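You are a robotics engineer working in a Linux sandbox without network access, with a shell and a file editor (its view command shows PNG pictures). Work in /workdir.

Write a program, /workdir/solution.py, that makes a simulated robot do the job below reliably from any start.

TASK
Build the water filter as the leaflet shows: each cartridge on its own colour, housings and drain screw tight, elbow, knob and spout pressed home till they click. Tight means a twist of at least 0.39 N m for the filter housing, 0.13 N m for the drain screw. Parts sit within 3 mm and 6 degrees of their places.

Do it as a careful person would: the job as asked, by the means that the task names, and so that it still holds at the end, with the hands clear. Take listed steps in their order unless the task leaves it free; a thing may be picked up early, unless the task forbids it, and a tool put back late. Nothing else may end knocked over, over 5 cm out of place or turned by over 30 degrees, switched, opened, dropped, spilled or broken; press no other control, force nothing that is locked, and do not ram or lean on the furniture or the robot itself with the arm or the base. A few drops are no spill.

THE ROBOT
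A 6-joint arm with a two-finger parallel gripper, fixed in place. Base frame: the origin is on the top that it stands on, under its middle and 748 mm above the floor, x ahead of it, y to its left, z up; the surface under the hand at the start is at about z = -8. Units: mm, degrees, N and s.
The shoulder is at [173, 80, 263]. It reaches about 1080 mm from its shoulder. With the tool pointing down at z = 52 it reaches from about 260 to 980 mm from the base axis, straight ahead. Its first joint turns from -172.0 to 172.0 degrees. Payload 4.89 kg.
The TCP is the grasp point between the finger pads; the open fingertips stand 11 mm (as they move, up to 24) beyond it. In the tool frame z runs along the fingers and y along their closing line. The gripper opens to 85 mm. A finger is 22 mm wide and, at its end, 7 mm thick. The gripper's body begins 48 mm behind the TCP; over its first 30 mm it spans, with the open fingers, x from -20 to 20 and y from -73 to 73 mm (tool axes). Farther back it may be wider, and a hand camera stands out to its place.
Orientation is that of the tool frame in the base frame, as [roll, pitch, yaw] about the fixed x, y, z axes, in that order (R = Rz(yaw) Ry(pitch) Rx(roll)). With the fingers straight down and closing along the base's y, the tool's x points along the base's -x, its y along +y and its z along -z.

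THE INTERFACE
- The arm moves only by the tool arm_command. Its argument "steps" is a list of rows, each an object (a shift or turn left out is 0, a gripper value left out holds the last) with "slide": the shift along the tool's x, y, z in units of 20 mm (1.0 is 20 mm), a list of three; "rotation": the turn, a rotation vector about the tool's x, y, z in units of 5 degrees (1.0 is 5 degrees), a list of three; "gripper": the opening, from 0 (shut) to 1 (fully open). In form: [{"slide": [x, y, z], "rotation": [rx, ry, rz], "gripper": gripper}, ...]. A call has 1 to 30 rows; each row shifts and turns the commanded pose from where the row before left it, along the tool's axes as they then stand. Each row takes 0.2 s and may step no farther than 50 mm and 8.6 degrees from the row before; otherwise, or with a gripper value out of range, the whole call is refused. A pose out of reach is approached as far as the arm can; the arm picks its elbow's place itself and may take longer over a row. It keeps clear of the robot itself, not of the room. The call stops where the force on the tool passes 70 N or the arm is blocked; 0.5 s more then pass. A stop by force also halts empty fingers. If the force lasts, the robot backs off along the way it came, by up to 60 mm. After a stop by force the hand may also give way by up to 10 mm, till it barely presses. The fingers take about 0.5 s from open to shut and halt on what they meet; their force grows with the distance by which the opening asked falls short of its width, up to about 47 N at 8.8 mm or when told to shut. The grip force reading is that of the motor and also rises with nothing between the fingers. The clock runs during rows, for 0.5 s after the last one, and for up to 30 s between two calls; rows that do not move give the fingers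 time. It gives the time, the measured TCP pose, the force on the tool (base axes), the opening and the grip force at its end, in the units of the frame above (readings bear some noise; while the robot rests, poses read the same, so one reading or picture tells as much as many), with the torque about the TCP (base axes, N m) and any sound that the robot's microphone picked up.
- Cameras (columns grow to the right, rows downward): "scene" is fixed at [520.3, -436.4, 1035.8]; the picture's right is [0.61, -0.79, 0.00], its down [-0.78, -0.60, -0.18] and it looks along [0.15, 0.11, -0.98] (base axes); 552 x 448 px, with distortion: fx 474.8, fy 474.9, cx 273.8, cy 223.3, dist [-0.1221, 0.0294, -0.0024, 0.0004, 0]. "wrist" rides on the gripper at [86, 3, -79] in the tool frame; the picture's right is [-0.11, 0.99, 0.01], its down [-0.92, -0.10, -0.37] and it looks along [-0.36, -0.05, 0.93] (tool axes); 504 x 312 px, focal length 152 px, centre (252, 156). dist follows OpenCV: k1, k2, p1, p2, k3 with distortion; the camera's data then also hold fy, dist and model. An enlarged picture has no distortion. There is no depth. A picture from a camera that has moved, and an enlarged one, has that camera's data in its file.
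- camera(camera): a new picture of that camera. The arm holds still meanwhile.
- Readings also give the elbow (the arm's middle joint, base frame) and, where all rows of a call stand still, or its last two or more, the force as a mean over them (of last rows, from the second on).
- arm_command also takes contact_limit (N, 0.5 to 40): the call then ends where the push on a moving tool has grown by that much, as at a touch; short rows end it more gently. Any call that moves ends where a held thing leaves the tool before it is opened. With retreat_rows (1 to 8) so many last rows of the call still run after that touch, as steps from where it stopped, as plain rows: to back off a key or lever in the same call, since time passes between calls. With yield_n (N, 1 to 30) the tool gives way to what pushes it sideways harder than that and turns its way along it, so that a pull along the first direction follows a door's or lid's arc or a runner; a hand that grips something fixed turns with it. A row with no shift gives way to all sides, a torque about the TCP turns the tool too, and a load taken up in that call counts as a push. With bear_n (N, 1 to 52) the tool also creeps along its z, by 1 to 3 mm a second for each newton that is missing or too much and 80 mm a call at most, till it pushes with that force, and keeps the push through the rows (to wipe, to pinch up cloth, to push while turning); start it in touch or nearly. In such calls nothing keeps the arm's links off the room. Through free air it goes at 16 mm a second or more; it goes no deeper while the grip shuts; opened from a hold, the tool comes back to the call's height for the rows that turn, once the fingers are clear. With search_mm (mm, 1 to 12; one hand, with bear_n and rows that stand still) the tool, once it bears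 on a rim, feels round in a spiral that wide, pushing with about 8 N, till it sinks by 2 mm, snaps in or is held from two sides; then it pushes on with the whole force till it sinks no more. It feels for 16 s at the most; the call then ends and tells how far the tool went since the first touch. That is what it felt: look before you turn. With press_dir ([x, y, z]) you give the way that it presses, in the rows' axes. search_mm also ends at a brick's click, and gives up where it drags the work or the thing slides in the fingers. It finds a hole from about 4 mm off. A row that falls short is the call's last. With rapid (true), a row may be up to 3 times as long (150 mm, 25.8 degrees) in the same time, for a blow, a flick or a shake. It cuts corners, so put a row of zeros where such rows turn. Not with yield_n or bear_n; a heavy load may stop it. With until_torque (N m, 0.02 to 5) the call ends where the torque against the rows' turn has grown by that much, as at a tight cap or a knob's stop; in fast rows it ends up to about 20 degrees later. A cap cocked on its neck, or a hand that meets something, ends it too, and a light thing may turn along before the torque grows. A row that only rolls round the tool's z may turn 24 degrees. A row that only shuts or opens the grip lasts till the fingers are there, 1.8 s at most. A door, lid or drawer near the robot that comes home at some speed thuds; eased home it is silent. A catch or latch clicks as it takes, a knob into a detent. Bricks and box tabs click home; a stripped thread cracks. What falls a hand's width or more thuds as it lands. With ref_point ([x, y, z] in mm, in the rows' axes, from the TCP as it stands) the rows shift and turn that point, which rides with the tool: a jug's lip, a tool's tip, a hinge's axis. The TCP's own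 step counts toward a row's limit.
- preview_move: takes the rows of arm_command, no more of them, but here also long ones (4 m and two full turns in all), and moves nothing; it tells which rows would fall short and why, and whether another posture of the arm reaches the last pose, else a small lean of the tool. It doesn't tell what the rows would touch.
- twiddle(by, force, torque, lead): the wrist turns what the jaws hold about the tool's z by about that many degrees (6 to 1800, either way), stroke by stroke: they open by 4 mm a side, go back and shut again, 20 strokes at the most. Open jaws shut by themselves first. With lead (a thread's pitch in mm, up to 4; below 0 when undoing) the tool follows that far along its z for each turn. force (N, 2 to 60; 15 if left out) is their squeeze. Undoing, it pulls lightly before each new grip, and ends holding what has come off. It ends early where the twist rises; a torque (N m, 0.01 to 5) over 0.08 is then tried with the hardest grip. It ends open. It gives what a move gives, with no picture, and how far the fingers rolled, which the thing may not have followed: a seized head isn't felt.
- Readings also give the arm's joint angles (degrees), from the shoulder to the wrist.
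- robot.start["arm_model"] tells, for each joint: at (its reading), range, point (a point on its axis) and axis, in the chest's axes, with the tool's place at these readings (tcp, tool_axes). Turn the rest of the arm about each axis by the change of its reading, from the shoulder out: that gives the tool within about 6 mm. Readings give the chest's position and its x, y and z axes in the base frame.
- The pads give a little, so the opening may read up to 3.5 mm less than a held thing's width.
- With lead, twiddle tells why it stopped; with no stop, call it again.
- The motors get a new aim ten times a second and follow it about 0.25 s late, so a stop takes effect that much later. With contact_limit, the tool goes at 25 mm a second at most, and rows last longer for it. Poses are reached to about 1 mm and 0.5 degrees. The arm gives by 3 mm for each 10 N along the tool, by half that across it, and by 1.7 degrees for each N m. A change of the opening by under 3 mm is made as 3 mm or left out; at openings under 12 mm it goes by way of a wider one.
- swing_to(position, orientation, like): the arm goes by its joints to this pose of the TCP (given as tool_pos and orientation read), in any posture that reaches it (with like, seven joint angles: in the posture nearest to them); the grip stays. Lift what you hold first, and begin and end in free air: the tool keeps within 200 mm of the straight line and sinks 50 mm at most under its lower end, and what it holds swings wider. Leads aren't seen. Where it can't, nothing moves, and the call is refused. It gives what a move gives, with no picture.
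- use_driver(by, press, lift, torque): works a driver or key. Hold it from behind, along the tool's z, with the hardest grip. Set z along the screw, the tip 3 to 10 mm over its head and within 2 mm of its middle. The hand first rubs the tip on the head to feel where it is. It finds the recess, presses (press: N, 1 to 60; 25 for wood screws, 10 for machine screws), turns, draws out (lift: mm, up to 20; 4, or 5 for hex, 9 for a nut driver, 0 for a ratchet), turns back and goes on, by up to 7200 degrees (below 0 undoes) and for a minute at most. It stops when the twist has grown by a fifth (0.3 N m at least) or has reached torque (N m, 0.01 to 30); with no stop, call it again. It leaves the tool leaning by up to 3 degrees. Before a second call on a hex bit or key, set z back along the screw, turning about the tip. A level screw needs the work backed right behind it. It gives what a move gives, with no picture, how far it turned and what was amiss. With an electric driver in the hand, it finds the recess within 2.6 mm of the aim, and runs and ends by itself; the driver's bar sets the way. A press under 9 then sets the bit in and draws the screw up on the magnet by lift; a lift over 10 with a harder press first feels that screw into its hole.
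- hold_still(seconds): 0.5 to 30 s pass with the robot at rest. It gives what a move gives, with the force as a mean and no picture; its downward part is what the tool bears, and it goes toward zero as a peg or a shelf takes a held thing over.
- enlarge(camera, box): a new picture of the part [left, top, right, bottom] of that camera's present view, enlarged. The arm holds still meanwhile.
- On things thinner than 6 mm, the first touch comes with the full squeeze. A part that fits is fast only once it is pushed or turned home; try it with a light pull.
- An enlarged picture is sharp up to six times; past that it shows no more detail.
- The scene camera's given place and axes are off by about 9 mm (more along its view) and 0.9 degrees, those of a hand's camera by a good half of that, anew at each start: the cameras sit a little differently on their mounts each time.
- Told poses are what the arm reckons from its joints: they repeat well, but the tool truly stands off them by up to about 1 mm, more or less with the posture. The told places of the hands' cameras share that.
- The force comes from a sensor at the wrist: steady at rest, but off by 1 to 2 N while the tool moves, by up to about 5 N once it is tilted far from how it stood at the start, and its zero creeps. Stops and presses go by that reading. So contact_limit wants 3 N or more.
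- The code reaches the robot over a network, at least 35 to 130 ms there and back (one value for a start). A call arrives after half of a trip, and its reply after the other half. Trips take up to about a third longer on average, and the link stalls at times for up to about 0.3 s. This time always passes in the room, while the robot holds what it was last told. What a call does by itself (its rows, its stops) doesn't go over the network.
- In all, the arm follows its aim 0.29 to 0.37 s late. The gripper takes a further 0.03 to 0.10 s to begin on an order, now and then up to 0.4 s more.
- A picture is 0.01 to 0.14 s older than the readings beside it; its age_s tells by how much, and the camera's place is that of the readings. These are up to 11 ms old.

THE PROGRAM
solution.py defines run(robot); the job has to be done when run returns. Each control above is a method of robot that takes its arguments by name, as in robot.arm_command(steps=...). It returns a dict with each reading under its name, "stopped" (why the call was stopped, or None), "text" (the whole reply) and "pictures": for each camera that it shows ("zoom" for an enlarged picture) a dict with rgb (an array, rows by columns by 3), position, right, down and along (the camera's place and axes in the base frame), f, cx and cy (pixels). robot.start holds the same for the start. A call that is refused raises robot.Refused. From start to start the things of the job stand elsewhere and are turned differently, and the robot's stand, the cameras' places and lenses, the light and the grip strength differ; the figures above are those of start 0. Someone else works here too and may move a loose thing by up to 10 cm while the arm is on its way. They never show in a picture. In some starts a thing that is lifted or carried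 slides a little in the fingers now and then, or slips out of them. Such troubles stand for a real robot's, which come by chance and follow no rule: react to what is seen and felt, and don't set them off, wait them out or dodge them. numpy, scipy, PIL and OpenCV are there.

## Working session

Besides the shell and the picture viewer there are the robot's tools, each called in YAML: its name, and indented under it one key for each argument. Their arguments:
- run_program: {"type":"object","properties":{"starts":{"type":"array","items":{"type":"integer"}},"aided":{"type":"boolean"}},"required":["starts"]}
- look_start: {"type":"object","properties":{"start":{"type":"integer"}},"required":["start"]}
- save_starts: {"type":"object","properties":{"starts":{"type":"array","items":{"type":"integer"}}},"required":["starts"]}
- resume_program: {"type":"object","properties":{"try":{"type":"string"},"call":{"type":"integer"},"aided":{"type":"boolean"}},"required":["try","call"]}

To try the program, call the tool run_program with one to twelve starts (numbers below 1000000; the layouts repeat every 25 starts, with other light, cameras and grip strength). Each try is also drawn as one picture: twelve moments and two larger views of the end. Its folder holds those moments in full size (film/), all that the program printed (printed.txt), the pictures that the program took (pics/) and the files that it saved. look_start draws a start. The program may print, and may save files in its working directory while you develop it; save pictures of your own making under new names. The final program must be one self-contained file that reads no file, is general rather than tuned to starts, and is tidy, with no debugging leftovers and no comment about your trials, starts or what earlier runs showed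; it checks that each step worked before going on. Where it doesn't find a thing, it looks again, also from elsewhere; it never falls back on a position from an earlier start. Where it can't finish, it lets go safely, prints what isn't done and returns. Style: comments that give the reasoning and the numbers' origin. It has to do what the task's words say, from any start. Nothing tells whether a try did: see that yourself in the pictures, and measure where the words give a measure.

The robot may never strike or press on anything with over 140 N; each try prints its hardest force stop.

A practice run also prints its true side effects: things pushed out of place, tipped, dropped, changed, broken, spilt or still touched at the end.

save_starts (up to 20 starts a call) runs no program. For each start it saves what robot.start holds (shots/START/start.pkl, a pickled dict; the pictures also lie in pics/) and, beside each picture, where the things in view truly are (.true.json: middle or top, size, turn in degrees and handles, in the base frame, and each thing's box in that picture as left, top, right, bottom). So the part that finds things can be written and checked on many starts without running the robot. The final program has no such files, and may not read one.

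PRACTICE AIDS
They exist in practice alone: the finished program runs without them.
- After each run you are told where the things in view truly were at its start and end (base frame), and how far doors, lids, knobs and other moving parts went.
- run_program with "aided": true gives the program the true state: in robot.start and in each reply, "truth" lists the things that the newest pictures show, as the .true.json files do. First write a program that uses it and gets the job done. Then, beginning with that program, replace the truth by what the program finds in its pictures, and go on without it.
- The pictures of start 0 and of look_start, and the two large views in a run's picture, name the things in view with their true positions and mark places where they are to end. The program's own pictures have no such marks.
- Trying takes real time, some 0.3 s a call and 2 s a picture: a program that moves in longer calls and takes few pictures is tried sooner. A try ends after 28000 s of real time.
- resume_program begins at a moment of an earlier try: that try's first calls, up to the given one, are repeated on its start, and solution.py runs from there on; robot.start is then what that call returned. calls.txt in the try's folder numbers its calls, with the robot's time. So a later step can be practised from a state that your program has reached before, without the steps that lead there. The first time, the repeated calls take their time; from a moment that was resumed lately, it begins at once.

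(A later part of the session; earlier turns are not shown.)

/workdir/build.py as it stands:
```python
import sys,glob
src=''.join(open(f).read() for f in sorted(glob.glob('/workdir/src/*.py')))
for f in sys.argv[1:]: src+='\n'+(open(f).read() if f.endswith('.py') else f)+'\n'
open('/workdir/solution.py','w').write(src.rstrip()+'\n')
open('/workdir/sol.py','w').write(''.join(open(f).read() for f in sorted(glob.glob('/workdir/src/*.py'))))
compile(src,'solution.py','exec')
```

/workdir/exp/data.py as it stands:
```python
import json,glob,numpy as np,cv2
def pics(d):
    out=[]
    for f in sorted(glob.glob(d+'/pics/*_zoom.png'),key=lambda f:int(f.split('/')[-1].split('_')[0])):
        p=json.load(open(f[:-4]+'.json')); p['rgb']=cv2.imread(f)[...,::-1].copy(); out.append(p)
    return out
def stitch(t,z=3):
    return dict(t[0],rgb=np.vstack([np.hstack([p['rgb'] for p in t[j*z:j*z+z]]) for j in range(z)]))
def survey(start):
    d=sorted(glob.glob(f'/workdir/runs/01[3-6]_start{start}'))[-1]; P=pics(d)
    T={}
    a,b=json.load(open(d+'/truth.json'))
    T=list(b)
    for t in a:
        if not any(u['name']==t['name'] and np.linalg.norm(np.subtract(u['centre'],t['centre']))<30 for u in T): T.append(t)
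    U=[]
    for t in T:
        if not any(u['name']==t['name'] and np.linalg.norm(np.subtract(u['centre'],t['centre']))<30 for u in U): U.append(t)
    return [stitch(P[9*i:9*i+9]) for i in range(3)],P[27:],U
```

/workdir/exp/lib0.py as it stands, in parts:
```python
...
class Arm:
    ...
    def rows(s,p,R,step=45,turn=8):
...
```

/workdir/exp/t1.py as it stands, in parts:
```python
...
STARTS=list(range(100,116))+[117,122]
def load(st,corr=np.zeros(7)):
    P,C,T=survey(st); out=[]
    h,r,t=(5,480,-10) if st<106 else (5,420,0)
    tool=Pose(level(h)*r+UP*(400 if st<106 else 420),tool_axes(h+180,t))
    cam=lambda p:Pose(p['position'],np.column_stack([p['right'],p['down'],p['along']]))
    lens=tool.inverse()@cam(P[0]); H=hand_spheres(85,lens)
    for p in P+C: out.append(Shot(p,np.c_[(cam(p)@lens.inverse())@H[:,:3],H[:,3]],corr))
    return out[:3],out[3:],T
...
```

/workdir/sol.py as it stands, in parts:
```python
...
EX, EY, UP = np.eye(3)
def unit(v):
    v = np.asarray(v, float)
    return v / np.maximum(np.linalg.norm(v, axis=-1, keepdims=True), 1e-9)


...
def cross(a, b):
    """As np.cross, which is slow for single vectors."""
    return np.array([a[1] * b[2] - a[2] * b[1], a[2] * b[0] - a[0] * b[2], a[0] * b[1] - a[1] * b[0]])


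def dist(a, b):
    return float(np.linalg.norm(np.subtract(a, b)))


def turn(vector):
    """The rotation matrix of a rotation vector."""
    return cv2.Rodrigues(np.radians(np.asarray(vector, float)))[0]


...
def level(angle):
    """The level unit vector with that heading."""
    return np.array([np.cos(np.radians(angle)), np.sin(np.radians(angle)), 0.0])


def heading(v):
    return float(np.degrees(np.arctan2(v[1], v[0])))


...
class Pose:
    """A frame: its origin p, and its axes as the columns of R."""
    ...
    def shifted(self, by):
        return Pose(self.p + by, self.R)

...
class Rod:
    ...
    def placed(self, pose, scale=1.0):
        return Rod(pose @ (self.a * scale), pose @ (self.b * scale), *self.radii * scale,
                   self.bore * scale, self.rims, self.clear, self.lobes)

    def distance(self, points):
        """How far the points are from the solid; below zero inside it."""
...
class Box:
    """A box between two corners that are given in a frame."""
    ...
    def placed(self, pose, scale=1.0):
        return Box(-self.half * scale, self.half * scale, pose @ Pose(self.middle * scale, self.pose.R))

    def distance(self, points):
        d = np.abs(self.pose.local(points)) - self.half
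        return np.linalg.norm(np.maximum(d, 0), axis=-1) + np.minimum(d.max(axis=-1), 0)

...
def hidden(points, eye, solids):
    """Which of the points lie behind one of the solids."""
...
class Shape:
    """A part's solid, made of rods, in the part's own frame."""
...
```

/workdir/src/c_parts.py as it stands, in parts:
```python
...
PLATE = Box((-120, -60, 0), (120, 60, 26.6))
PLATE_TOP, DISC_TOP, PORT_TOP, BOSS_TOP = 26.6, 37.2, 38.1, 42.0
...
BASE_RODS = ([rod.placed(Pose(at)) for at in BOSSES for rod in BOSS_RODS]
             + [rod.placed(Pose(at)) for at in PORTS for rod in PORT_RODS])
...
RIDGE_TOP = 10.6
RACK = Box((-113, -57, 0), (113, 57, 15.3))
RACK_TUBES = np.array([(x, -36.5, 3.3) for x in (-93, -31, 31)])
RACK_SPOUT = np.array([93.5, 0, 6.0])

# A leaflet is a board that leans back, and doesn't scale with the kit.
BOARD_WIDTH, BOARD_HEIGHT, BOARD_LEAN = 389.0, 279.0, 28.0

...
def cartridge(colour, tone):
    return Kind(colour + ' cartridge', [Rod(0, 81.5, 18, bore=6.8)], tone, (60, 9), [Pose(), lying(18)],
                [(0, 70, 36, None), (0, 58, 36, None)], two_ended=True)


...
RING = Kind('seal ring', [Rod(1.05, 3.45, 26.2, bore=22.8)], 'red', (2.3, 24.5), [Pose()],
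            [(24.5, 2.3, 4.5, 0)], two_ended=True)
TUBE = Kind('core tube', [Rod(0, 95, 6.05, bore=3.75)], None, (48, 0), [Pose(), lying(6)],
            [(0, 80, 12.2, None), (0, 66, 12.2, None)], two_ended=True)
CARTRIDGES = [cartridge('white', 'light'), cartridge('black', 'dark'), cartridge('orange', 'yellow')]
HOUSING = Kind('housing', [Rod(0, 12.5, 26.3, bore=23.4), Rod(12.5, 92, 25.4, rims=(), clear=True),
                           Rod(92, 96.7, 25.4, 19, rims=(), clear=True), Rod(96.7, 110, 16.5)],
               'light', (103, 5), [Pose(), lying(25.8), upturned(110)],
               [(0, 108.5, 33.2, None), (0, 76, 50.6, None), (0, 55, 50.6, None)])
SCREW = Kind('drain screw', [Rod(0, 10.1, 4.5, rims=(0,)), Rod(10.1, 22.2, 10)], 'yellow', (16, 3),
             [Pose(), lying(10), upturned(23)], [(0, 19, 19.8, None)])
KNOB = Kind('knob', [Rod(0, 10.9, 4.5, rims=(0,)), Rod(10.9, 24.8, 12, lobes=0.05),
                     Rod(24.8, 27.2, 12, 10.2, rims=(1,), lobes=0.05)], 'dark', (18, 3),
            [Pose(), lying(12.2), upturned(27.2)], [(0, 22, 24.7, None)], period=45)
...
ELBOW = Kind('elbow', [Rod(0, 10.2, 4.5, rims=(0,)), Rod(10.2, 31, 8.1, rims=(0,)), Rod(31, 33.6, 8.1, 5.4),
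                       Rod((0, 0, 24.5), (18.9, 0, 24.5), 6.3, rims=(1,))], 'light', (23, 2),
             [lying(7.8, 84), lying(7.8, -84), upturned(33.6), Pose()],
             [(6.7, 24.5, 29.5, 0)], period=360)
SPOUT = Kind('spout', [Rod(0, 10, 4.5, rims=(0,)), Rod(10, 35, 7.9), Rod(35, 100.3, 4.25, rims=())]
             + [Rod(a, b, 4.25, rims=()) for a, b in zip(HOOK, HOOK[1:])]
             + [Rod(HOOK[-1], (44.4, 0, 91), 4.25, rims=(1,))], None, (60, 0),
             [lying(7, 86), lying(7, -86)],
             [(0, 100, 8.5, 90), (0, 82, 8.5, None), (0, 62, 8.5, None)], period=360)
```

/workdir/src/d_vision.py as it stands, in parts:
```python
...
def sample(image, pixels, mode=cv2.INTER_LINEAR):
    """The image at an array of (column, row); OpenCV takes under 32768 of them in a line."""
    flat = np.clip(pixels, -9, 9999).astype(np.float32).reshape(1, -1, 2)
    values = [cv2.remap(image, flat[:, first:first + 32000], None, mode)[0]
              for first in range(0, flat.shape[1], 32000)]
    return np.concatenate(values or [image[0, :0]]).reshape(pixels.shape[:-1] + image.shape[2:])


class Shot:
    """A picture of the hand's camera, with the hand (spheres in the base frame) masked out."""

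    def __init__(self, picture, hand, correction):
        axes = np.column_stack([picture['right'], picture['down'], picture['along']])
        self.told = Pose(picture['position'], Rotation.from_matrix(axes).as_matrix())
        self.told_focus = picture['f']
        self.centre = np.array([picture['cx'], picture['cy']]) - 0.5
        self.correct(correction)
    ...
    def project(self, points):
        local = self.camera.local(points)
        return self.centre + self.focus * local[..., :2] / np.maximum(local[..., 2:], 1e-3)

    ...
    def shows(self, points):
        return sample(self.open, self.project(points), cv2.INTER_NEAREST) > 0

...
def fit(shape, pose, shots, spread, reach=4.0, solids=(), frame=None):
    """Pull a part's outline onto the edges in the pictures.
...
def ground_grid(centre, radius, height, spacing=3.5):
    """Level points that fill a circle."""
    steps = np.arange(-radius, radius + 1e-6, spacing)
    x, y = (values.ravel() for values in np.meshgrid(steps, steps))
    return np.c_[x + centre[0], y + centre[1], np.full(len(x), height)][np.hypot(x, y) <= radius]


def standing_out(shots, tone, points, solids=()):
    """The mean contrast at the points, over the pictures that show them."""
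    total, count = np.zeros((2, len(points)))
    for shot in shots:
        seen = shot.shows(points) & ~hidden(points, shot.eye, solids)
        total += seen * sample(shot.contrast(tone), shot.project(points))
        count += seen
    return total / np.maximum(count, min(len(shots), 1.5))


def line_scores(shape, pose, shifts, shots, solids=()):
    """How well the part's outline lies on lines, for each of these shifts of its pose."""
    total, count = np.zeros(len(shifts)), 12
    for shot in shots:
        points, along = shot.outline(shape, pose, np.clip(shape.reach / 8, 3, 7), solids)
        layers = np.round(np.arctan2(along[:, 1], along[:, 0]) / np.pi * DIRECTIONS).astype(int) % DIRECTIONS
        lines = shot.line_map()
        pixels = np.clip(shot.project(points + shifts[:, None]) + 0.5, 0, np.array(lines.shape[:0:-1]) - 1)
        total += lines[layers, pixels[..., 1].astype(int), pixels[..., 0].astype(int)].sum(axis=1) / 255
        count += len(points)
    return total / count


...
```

View /workdir/tmp/m1.png

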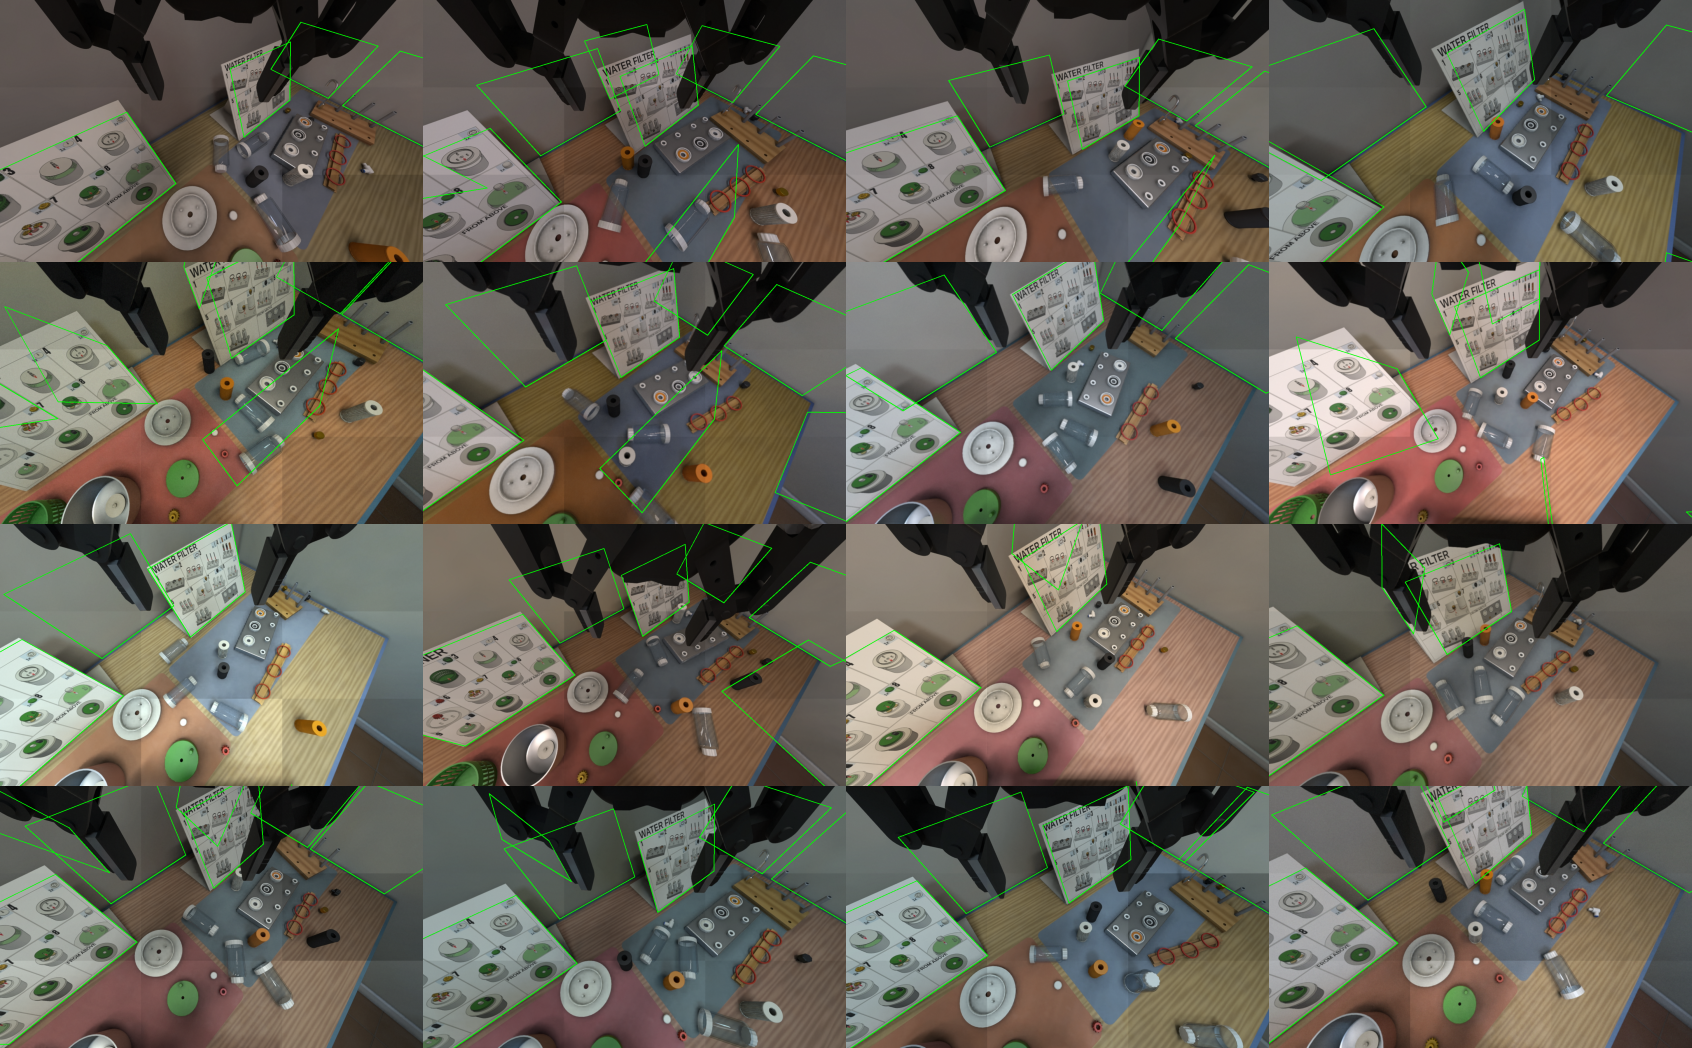

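```bash
cd /workdir && python3 - <<'E'
s=open('src/c_parts.py').read()
s=s.replace('''# A leaflet is a board that leans back, and doesn't scale with the kit.
BOARD_WIDTH, BOARD_HEIGHT, BOARD_LEAN = 389.0, 279.0, 28.0''','''# A leaflet is a board that leans back, with a scale of its own.
BOARD_WIDTH, BOARD_HEIGHT, BOARD_LEAN = 389.0, 279.0, 30.0''').replace("tone, (60, 9),","tone, (78, 10),")
open('src/c_parts.py','w').write(s)
E
cat > src/e_search.py <<'E'
# How freely a fit may shift and turn a part: flat on a known top, or anyhow.
RESTING = (9, 9, 0.3, 0.3, 0.3, 20)
LOOSE = (9, 9, 5, 6, 6, 20)


def colour_at(shots, points, solids=()):
    """The median colour of those of the points that the pictures show."""
    colours = np.concatenate([
        sample(shot.rgb, shot.project(points[shot.shows(points) & ~hidden(points, shot.eye, solids)]))
        for shot in shots])
    return np.median(colours, axis=0) if len(colours) else np.full(3, np.nan)


def has_tone(colour, tone):
    """Whether a colour, as a share of white, can be of that tone; the bounds are wide on purpose."""
    red, green, blue = colour
    return {None: True, 'dark': max(colour) < 0.38, 'red': green < 0.68 * red,
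            'yellow': blue < 0.8 * green and green < 1.05 * red,
            'light': min(colour) > 0.38 and max(colour) < 1.4 * min(colour)}[tone]


class Part:
    """One part of the kit, and where it was last seen."""

    def __init__(self, kind, scale, pose=None):
        self.kind, self.scale, self.pose = kind, scale, pose
        self.shape = Shape(kind.rods, scale)

    @property
    def middle(self):
        return self.pose @ self.shape.middle

    def solids(self):
        return [rod.placed(self.pose) for rod in self.shape.rods]

    def rests(self):
        return [Pose(rest.p * self.scale, rest.R) for rest in self.kind.rests]

    def colour(self, pose, shots, solids):
        skin = np.concatenate([rod.skin(3.0) for rod in self.shape.rods if not rod.clear])
        return colour_at(shots, pose @ skin, list(solids) + [rod.placed(pose) for rod in self.shape.rods])

    def search(self, rest, places, shots, solids, white):
        """(merit, pose) for where it may rest in that way on one of the places."""
        kind, shape = self.kind, self.shape
        # The part turns about its core, so that the colour there holds for every heading.
        height, radius = np.multiply(kind.core, self.scale)
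        core = rest @ (height * UP)
        rest = rest.shifted(core * (-1, -1, 0))
        if kind.tone:
            ring = core[2] * UP + radius * np.array([level(angle) for angle in range(0, 360, 72)])
            contrast = standing_out(shots, kind.tone, places, ring, solids)
            patches = []
            for _ in range(5 + len(places) // 4000):
                gap = np.linalg.norm(places - places[contrast.argmax()], axis=1)
                patches.append(places[gap < 16])
                contrast[gap < 26] = 0
        else:
            cells = np.unique(places[:, :2] // 80, axis=0, return_inverse=True)[1].ravel()
            patches = [places[cells == cell] for cell in range(cells.max() + 1)]
        # Headings are tried so closely that no end of the part is off by more than 4 mm.
        sweep = np.linalg.norm((rest @ shape.skin)[:, :2], axis=1).max()
        round_from_above = abs(rest.z[2]) > 0.9 and kind.period < 360
        yaws = [0] if round_from_above else np.arange(0, 360, np.degrees(8 / sweep))
        guesses = []
        for patch in patches:
            middle = patch.mean(axis=0)
            poses = [Pose(middle, turn(UP * yaw)) @ rest for yaw in yaws]
            near = in_the_way(solids, shots, middle, 2 * shape.reach + 20)
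            scores = np.array([line_scores(shape, pose, patch - middle, shots, near) for pose in poses])
            yaw, place = np.unravel_index(scores.argmax(), scores.shape)
            guesses.append((scores.max(), poses[yaw].shifted(patch[place] - middle)))
        for _, pose in sorted(guesses, key=lambda guess: -guess[0])[:8]:
            pose, share = fit(shape, pose, shots, RESTING, 4.0, solids)
            if has_tone(self.colour(pose, shots, solids) / white, kind.tone):
                yield share, pose


def in_the_way(solids, shots, centre, radius):
    """Those of the solids that may hide some of a ball in one of the pictures."""
    lines = np.concatenate([np.linspace(centre, shot.eye, 30) for shot in shots])
    return [solid for solid in solids if solid.distance(lines).min() < radius + 12]


def find_boards(shots, table, white):
    """The leaflets as boxes that take in the stand behind them.

    Any long straight edge may be a board's foot; it is one where, all round the rim, the paper is
    nearly white and lighter than what lies beyond.
    """
    corners = np.array([(x * BOARD_WIDTH / 2, 0, z * BOARD_HEIGHT) for x, z in ((-1, 0), (1, 0), (1, 1), (-1, 1))])
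    sides = list(zip(corners, np.roll(corners, -1, axis=0)))
    rim = np.concatenate([np.linspace(a, b, 14)[1:-1] for a, b in sides])
    inward = np.repeat([4 * cross(unit(b - a), EY) for a, b in sides], 12, axis=0)
    light = [cv2.dilate(np.log((shot.rgb / white).min(axis=2) + 0.05), np.ones((3, 3), np.uint8)) for shot in shots]

    def merits(pose, size, shifts):
        total, count = 0.0, 30
        for shot, image in zip(shots, light):
            inner, outer = (pose @ (size * rim + side * inward) + shifts[:, None] for side in (1, -1))
            seen = shot.shows(inner) & shot.shows(outer)
            paper, beyond = sample(image, shot.project(inner)), sample(image, shot.project(outer))
            votes = np.where(paper > np.log(0.68), np.clip((paper - beyond) / 0.3, -0.5, 1), -0.5)
            total, count = total + (seen * votes).sum(axis=1), count + seen.sum(axis=1)
        return total / count

    guesses = []
    for shot, image in zip(shots, light):
        lines = cv2.createLineSegmentDetector(scale=0.5).detect((200 + 75 * image).clip(0, 255).astype(np.uint8))[0]
        for rays in shot.rays(np.reshape([] if lines is None else lines, (-1, 2, 2))):
            a, b = shot.eye + rays * (table + 2 - shot.eye[2]) / rays[:, 2:]
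            if rays[:, 2].max() < -0.4 and 80 < dist(a, b) < 1.5 * BOARD_WIDTH:
                along = unit(b - a) * np.sign(cross(b - a, a - shot.eye)[2])
                pose = Pose((a + b) / 2, turn(UP * heading(along)) @ turn(-EX * BOARD_LEAN))
                shifts = np.outer(np.arange(-200, 201, 4), along)
                for size in np.arange(0.9, 1.35, 0.02):
                    scores = merits(pose, size, shifts)
                    guesses.append((scores.max(), pose.shifted(shifts[scores.argmax()]), size))
    boards = []
    for merit, pose, size in sorted(guesses, key=lambda guess: -guess[0]):
        board = Box(size * corners[0], size * corners[2] + 100 * EY, pose)
        if merit > 0.2 and all(dist(board.middle, other.middle) > BOARD_WIDTH for other in boards):
            boards.append(board)
            board.merit = merit  # DEV
    return boards


E
python3 - <<'E'
s=open('/workdir/src/d_vision.py').read()
i=s.index('def standing_out'); j=s.index('def line_scores')
s=s[:i]+'''def standing_out(shots, tone, places, pattern, solids):
    """The mean contrast at a pattern of points over each place, in the pictures that show it."""
    total, count = np.zeros((2, len(places)))
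    middles = places + pattern.mean(axis=0)
    for shot in shots:
        seen = np.flatnonzero(shot.shows(middles))
        seen = seen[~hidden(middles[seen], shot.eye, solids)]
        total[seen] += sample(shot.contrast(tone), shot.project(places[seen] + pattern[:, None])).mean(axis=0)
        count[seen] += 1
    return total / np.maximum(count, min(len(shots), 1.4))


'''+s[j:]
i=s.index('class Shot:')
s=s[:i]+'''def joined(tiles):
    """Tiles stacked top to bottom, their exposures evened out at the seams."""
    steps = [np.median((above[-1] + 1.0) / (below[0] + 1.0), axis=0) for above, below in zip(tiles, tiles[1:])]
    gains = np.cumprod([np.ones(3)] + steps, axis=0)
    return np.concatenate([tile * gain for tile, gain in zip(tiles, gains / np.median(gains, axis=0))])


def mosaic(rows):
    """One picture from rows of adjoining enlarged ones."""
    strips = [joined([tile['rgb'].swapaxes(0, 1) for tile in row]).swapaxes(0, 1) for row in rows]
    return dict(rows[0][0], rgb=np.ascontiguousarray(joined(strips)))


'''+s[i:]
open('/workdir/src/d_vision.py','w').write(s)
s=open('/workdir/exp/data.py').read()
s=s.replace("    return dict(t[0],rgb=np.vstack([np.hstack([p['rgb'] for p in t[j*z:j*z+z]]) for j in range(z)]))","    from sol import mosaic\n    return mosaic([t[j*z:j*z+z] for j in range(z)])")
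open('/workdir/exp/data.py','w').write(s)
E
cat > src/f_bench.py <<'E'
# --------------------------------------------------------------------------------------------------
# The bench: what is known to stand where.
# --------------------------------------------------------------------------------------------------

# Tall parts come first, so that what they hide is allowed for when the others are sought.
KIT = [(TUBE, 3), (SPOUT, 1), (RING, 3)] + [(kind, 1) for kind in CARTRIDGES[::-1]] + [
    (HOUSING, 3), (KNOB, 1), (SCREW, 1), (ELBOW, 1)]


class Bench:
    def __init__(self, base, scale, shots):
        self.base, self.scale, self.table = base, scale, base.p[2]
        self.base_shape = Shape(BASE_RODS, scale)
        # The flat tops of the ports tell what white looks like in this light.
        self.white = colour_at(shots, np.array([self.on_base(port + 7.5 * level(angle), PORT_TOP)
                                                for port in PORTS for angle in (0, 120, 240)]))
        self.boards = find_boards(shots, self.table, self.white)
        self.rack = self.ridge = None
        self.parts = []

    def on_base(self, at, height):
        return self.base @ (self.scale * (at + height * UP))

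    def tops(self):
        """The flat things that a part can rest on, beside the table."""
        return [top for top in (PLATE.placed(self.base, self.scale), self.rack, self.ridge) if top]

    def solids(self, without=None):
        return (self.boards + self.tops() + [rod.placed(self.base) for rod in self.base_shape.rods]
                + [solid for part in self.parts if part is not without and part.pose for solid in part.solids()])

    def places(self, centre, radius):
        """Points on the table, or on what stands flat on it, where a part may be."""
        places = ground_grid(centre, radius, self.table)
        for board in self.boards:
            local = board.pose.local(places)
            places = places[(local[:, 1] < -board.half[1]) | (np.abs(local[:, 0]) > board.half[0])]
        for top in self.tops():
            places[top.distance(places + UP) < 0, 2] = top.middle[2] + top.half[2]
        return places

    def candidates(self, part, shots, places, rests):
        """Where the part may be, as (merit, pose), the likeliest first; other parts' places are out."""
        solids = self.solids(part)
        finds = [find for rest in rests for find in part.search(rest, places, shots, solids, self.white)]
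        kept = []
        for merit, pose in sorted(finds, key=lambda find: -find[0]):
            middle = pose @ part.shape.middle
            taken = [other.middle for other in self.parts if other is not part and other.pose]
            taken += [other @ part.shape.middle for _, other in kept]
            if (all(dist(middle, point) > 24 for point in taken)
                    and all(solid.distance(middle) > 0 for solid in solids)):
                kept.append((merit, pose))
        return kept

    def take_stock(self, shots):
        """Find the kit's parts round the base. One that doesn't show gets no pose for now."""
        everywhere = self.places(self.base.p, 650)
        on_table = everywhere[everywhere[:, 2] == self.table]
        for kind, count in KIT:
            parts = [Part(kind, self.scale) for _ in range(count)]
            places, rests = on_table, parts[0].rests()[:1 if kind.two_ended else 2]
            if kind in (TUBE, RING):
                places = places + UP * self.scale * (RIDGE_TOP if kind is RING else RACK_TUBES[0, 2])
            elif kind is SPOUT:
                places, rests = self.spout_places(), [Pose(R=turn(EY * 4))]
            finds = self.candidates(parts[0], shots, places, rests) if len(places) else []
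            self.log.append((kind, finds))  # DEV
            for part, (merit, pose) in zip(parts, finds):
                part.pose = pose if merit > 0.25 else None
            self.parts += parts
            feet = np.array([part.pose.p for part in parts if part.pose])
            if kind is TUBE and len(feet) > 1:
                self.rack = self.rack_under(feet)
            if kind is RING and len(feet) > 1:
                self.ridge = self.ridge_under(feet)

    log = []  # DEV

    def rack_under(self, feet):
        """The tubes stand in a row along the rack's far side."""
        a, b = max(itertools.combinations(feet, 2), key=lambda pair: dist(*pair) % (140 * self.scale))
        along = unit(b - a) * np.sign(cross(a - self.base.p, b - a)[2])
        axes = turn(UP * heading(along))
        return RACK.placed(Pose((a + b) / 2 - axes @ RACK_TUBES[1] * self.scale, axes), self.scale)

    def spout_places(self):
        """The spout stands in a hole at one end of the rack."""
        if self.rack is None:
            return []
        return np.concatenate([ground_grid(self.rack.pose @ (end * self.scale * RACK_SPOUT), 14,
                                           self.table + self.scale * RACK_SPOUT[2]) for end in (1, -1)])

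    def ridge_under(self, feet):
        """The ridge is some 20 mm wide and runs through the row of rings."""
        a, b = max(itertools.combinations(feet, 2), key=lambda pair: dist(*pair))
        half = dist(a, b) / 2 + 40
        frame = Pose(np.r_[(a + b)[:2] / 2, self.table], turn(UP * heading(b - a)))
        return Box((-half, -13, 0), (half, 13, RIDGE_TOP * self.scale), frame)


E
python3 build.py && cat > exp/t2.py <<'E'
from t1 import *
import warnings; warnings.simplefilter('ignore')
CAL=pickle.load(open('tmp/cal.pkl','rb'))
NAME={'seal ring':'ring','core tube':'tube','white cartridge':'sediment','black cartridge':'carbon','orange cartridge':'resin','housing':'housing','drain screw':'screw','knob':'knob','elbow':'elbow','spout':'spout'}
def one(st):
    p,R,s,c=CAL[st]; B=Pose(p,R); P,C,T=load(st,c); t=time.time()
    b=Bench(B,s,P); b.log=[]; b.take_stock(P)
    line='%d %.0fs boards '%(st,time.time()-t)+' '.join('%.2f/%.2f'%(x.merit,x.half[0]*2/389) for x in b.boards)
    for kind,F in b.log:
        sh=Shape(kind.rods,s); TT=[x['centre'] for x in T if NAME[kind.name] in x['name']]; n=dict(KIT)[kind]
        line+=' |'+NAME[kind.name][:4]+' '+' '.join('%d%s'%(100*f[0],'?' if len(TT)<n and i<n and min([dist(f[1]@sh.middle,c) for c in TT]+[99])>9 else '' if min([dist(f[1]@sh.middle,c) for c in TT]+[99])<9 else 'X' if i<n else 'x') for i,f in enumerate(F[:n+1]))+' MISS'*(len(F)<n)
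    b.log=[]; pickle.dump(b,open('tmp/bench%d.pkl'%st,'wb'))
    return line
if __name__=='__main__':
    from multiprocessing import Pool
    cv2.setNumThreads(1)
    for l in Pool(2).imap(one,[int(a) for a in sys.argv[1:]] or STARTS): print(l,flush=True)
E
export OMP_NUM_THREADS=1 OPENBLAS_NUM_THREADS=1; time python3 exp/t2.py
```

```text
100 23s boards 0.74/1.02 0.57/1.00 |tube 58 56 55 40x |spou 50? 26x |ring 89 86 84 |resi 78 25x |carb 87 |sedi 83 17x |hous 64 63 58 32x |knob 70 |scre 76 29x |elbo 25X 22
101 21s boards 0.69/1.02 0.45/1.02 |tube 65 61 59 27x |spou 56? 22x |ring 82 82 81 |resi 86 |carb 90 |sedi 79 29x |hous 55 29X 24 22x |knob 62 15x |scre 72 29x |elbo 57 30x
102 23s boards 0.70/1.08 0.30/0.90 |tube 56 51 50 40x |spou 56 31x |ring 81 79 75 |resi 87 23x |carb 86 |sedi 83 28x |hous 57 55 55 38x |knob 51X 24x |scre 75 28x |elbo 51 19x
103 24s boards 0.66/1.16 0.32/1.16 |tube 64 58 48 36x |spou 53 21x |ring 85 83 83 |resi 75 15x |carb 87 |sedi 74 18x |hous 64 60 17X 11x |knob 64 31x |scre 77 25x |elbo 54
104 24s boards 0.67/1.14 0.45/1.14 |tube 52 49 36X 23x |spou 61? 23x |ring 84 81 77 |resi 91 18x |carb 88 |sedi 22X 10x |hous 66 19X 19X 17x |knob 62 23x |scre 67 19x |elbo 39 25x
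105 22s boards 0.69/1.10 0.36/0.90 |tube 58 57 54 37x |spou 55 14x |ring 82 77 76 |resi 90 24x |carb 83 |sedi 77 24x |hous 51 23? 15? 14x |knob 53 28x |scre 75 23x |elbo 56 25x
106 24s boards 0.62/1.16 0.50/1.16 0.21/1.22 |tube 57 56 38X 26x |spou 13X 10x |ring 87 85 84 |resi 87 34x |carb 88 |sedi 79 20x |hous 64 52 21X 18x |knob 48 |scre 74 53x |elbo 48 32x
107 23s boards 0.74/1.04 0.40/0.90 |tube 52 49 38X 25x |spou 19X 17x |ring 79 78 77 |resi 87 21x |carb 92 52x |sedi 58 23x |hous 58 18X 16X 15x |knob 54 18x |scre 56 32x |elbo 47 32x
108 24s boards 0.73/1.02 0.44/0.90 |tube 54 52 45 33x |spou 48? 19x |ring 76 69 67 19x |resi 88 18x |carb 90 |sedi 66 24x |hous 61 56 50 19x |knob 53 30x |scre 63 25x |elbo 48 29x
109 23s boards 0.72/1.14 0.50/1.14 |tube 51 50 31X 26x |spou 15X 12x |ring 67 67 66 |resi 91 16x |carb 89 |sedi 70 26x |hous 71 58 51 40x |knob 54 22x |scre 53 28x |elbo 42 28x
110 23s boards 0.75/1.02 0.43/0.98 |tube 59 48 47X 39x |spou 23X 16x |ring 73 73 68 |resi 91 18x |carb 92 |sedi 69 30x |hous 59 58 25X 24x |knob 57 49x |scre 50 28x |elbo 32 25x
111 27s boards 0.60/1.02 0.54/1.02 |tube 47 46 31X 28x |spou 59 20x |ring 82 79 77 |resi 94 26x |carb 84 |sedi 16X 13x |hous 65 62 53 20x |knob 66 |scre 67 20x |elbo 43 30x
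112 26s boards 0.71/1.08 0.44/1.08 |tube 57 55 30X 25x |spou 25X |ring 79 76 74 |resi 92 19x |carb 89 |sedi 68 26x |hous 62 56 54 36x |knob 66 |scre 65 27x |elbo 41 25x
113 25s boards 0.59/1.18 0.44/0.92 |tube 62 49 48 40x |spou 55 14x |ring 74 72 71 |resi 93 20x |carb 88 |sedi 79 24x |hous 57 55 24X 20x |knob 38 20x |scre 69 18x |elbo 36 20x
114 25s boards 0.66/1.06 0.46/1.06 |tube 57 55 52 32x |spou 48 21x |ring 83 81 81 |resi 95 |carb 85 |sedi 66 25x |hous 61 60 57 39x |knob 52 |scre 65 |elbo 47 27x
115 25s boards 0.73/1.10 0.45/1.10 |tube 62 54 53 37x |spou 57 25x |ring 82 82 79 |resi 83 20x |carb 85 |sedi 66 19x |hous 55 54 22X 21x |knob 57 28x |scre 62 22x |elbo 55 18x
117 23s boards 0.73/1.04 0.47/1.04 |tube 65 62 60 39x |spou 67 33x |ring 81 80 72 |resi 90 17x |carb 90 35x |sedi 77 23x |hous 73 58 58 30x |knob 62 27x |scre 60 36x |elbo 61
122 25s boards 0.62/1.10 0.44/0.94 |tube 64 50 39 38x |spou 49? 27x |ring 87 83 82 |resi 78 14x |carb 85 |sedi 58 15x |hous 56 54 51 33x |knob 25X 22 |scre 52 23x |elbo 49 28x
real	3m40.800s
user	7m11.127s
sys	0m2.060s
```

```bash
cd /workdir && ls -la . src exp
```

```text
.:
total 156
drwxr-xr-x  9 agent agent  4096 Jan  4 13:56 .
drwxr-xr-x 22 root  root   4096 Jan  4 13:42 ..
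-rw-r--r--  1 agent agent   374 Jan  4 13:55 build.py
drwxr-xr-x  2 agent agent  4096 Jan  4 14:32 exp
-rwxr-xr-x  1 agent agent   246 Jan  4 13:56 last.sh
-rw-r--r--  1 agent agent   735 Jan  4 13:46 montage.py
drwxr-xr-x  2 agent agent  4096 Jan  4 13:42 pics
drwxr-xr-x 31 agent agent  4096 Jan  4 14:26 runs
drwxr-xr-x 32 agent agent  4096 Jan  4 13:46 shots
-rw-r--r--  1 agent agent 50120 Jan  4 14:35 sol.py
-rw-r--r--  1 agent agent 50118 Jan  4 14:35 solution.py
drwxr-xr-x  2 agent agent  4096 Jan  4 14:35 src
drwxr-xr-x  3 agent agent  4096 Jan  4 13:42 start0
drwxr-xr-x  2 agent agent  4096 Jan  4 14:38 tmp

exp:
total 104
drwxr-xr-x 2 agent agent 4096 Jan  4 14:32 .
drwxr-xr-x 9 agent agent 4096 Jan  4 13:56 ..
-rw-r--r-- 1 agent agent  292 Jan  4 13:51 c1.py
-rw-r--r-- 1 agent agent 1907 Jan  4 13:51 c2.py
-rw-r--r-- 1 agent agent  884 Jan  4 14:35 data.py
-rw-r--r-- 1 agent agent  872 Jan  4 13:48 e1.py
-rw-r--r-- 1 agent agent  837 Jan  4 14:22 e10.py
-rw-r--r-- 1 agent agent 2670 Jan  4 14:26 e11.py
-rw-r--r-- 1 agent agent 1715 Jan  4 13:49 e2.py
-rw-r--r-- 1 agent agent  709 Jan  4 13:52 e3.py
-rw-r--r-- 1 agent agent 1453 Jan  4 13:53 e4.py
-rw-r--r-- 1 agent agent 1597 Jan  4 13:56 e5.py
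-rw-r--r-- 1 agent agent  648 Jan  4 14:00 e6.py
-rw-r--r-- 1 agent agent 3100 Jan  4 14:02 e7.py
-rw-r--r-- 1 agent agent 3044 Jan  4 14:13 e8.py
-rw-r--r-- 1 agent agent 2532 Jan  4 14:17 e9.py
-rw-r--r-- 1 agent agent 3843 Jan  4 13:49 lib0.py
-rw-r--r-- 1 agent agent 3646 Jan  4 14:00 lib1.py
-rw-r--r-- 1 agent agent 2050 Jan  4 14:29 m1.py
-rw-r--r-- 1 agent agent 2397 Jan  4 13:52 m2.py
-rw-r--r-- 1 agent agent 1968 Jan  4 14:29 m3.py
-rw-r--r-- 1 agent agent 2390 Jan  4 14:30 m4.py
-rw-r--r-- 1 agent agent 1260 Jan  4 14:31 t1.py
-rw-r--r-- 1 agent agent 1237 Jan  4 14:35 t2.py
-rw-r--r-- 1 agent agent  778 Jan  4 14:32 t3.py
-rw-r--r-- 1 agent agent 2384 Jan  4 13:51 v0.py

src:
total 68
drwxr-xr-x 2 agent agent  4096 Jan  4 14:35 .
drwxr-xr-x 9 agent agent  4096 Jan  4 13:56 ..
-rw-r--r-- 1 agent agent 10132 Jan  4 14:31 a_geometry.py
-rw-r--r-- 1 agent agent  8057 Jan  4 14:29 b_arm.py
-rw-r--r-- 1 agent agent  4581 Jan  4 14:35 c_parts.py
-rw-r--r-- 1 agent agent 15453 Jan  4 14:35 d_vision.py
-rw-r--r-- 1 agent agent  6588 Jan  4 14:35 e_search.py
-rw-r--r-- 1 agent agent  5309 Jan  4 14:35 f_bench.py
```

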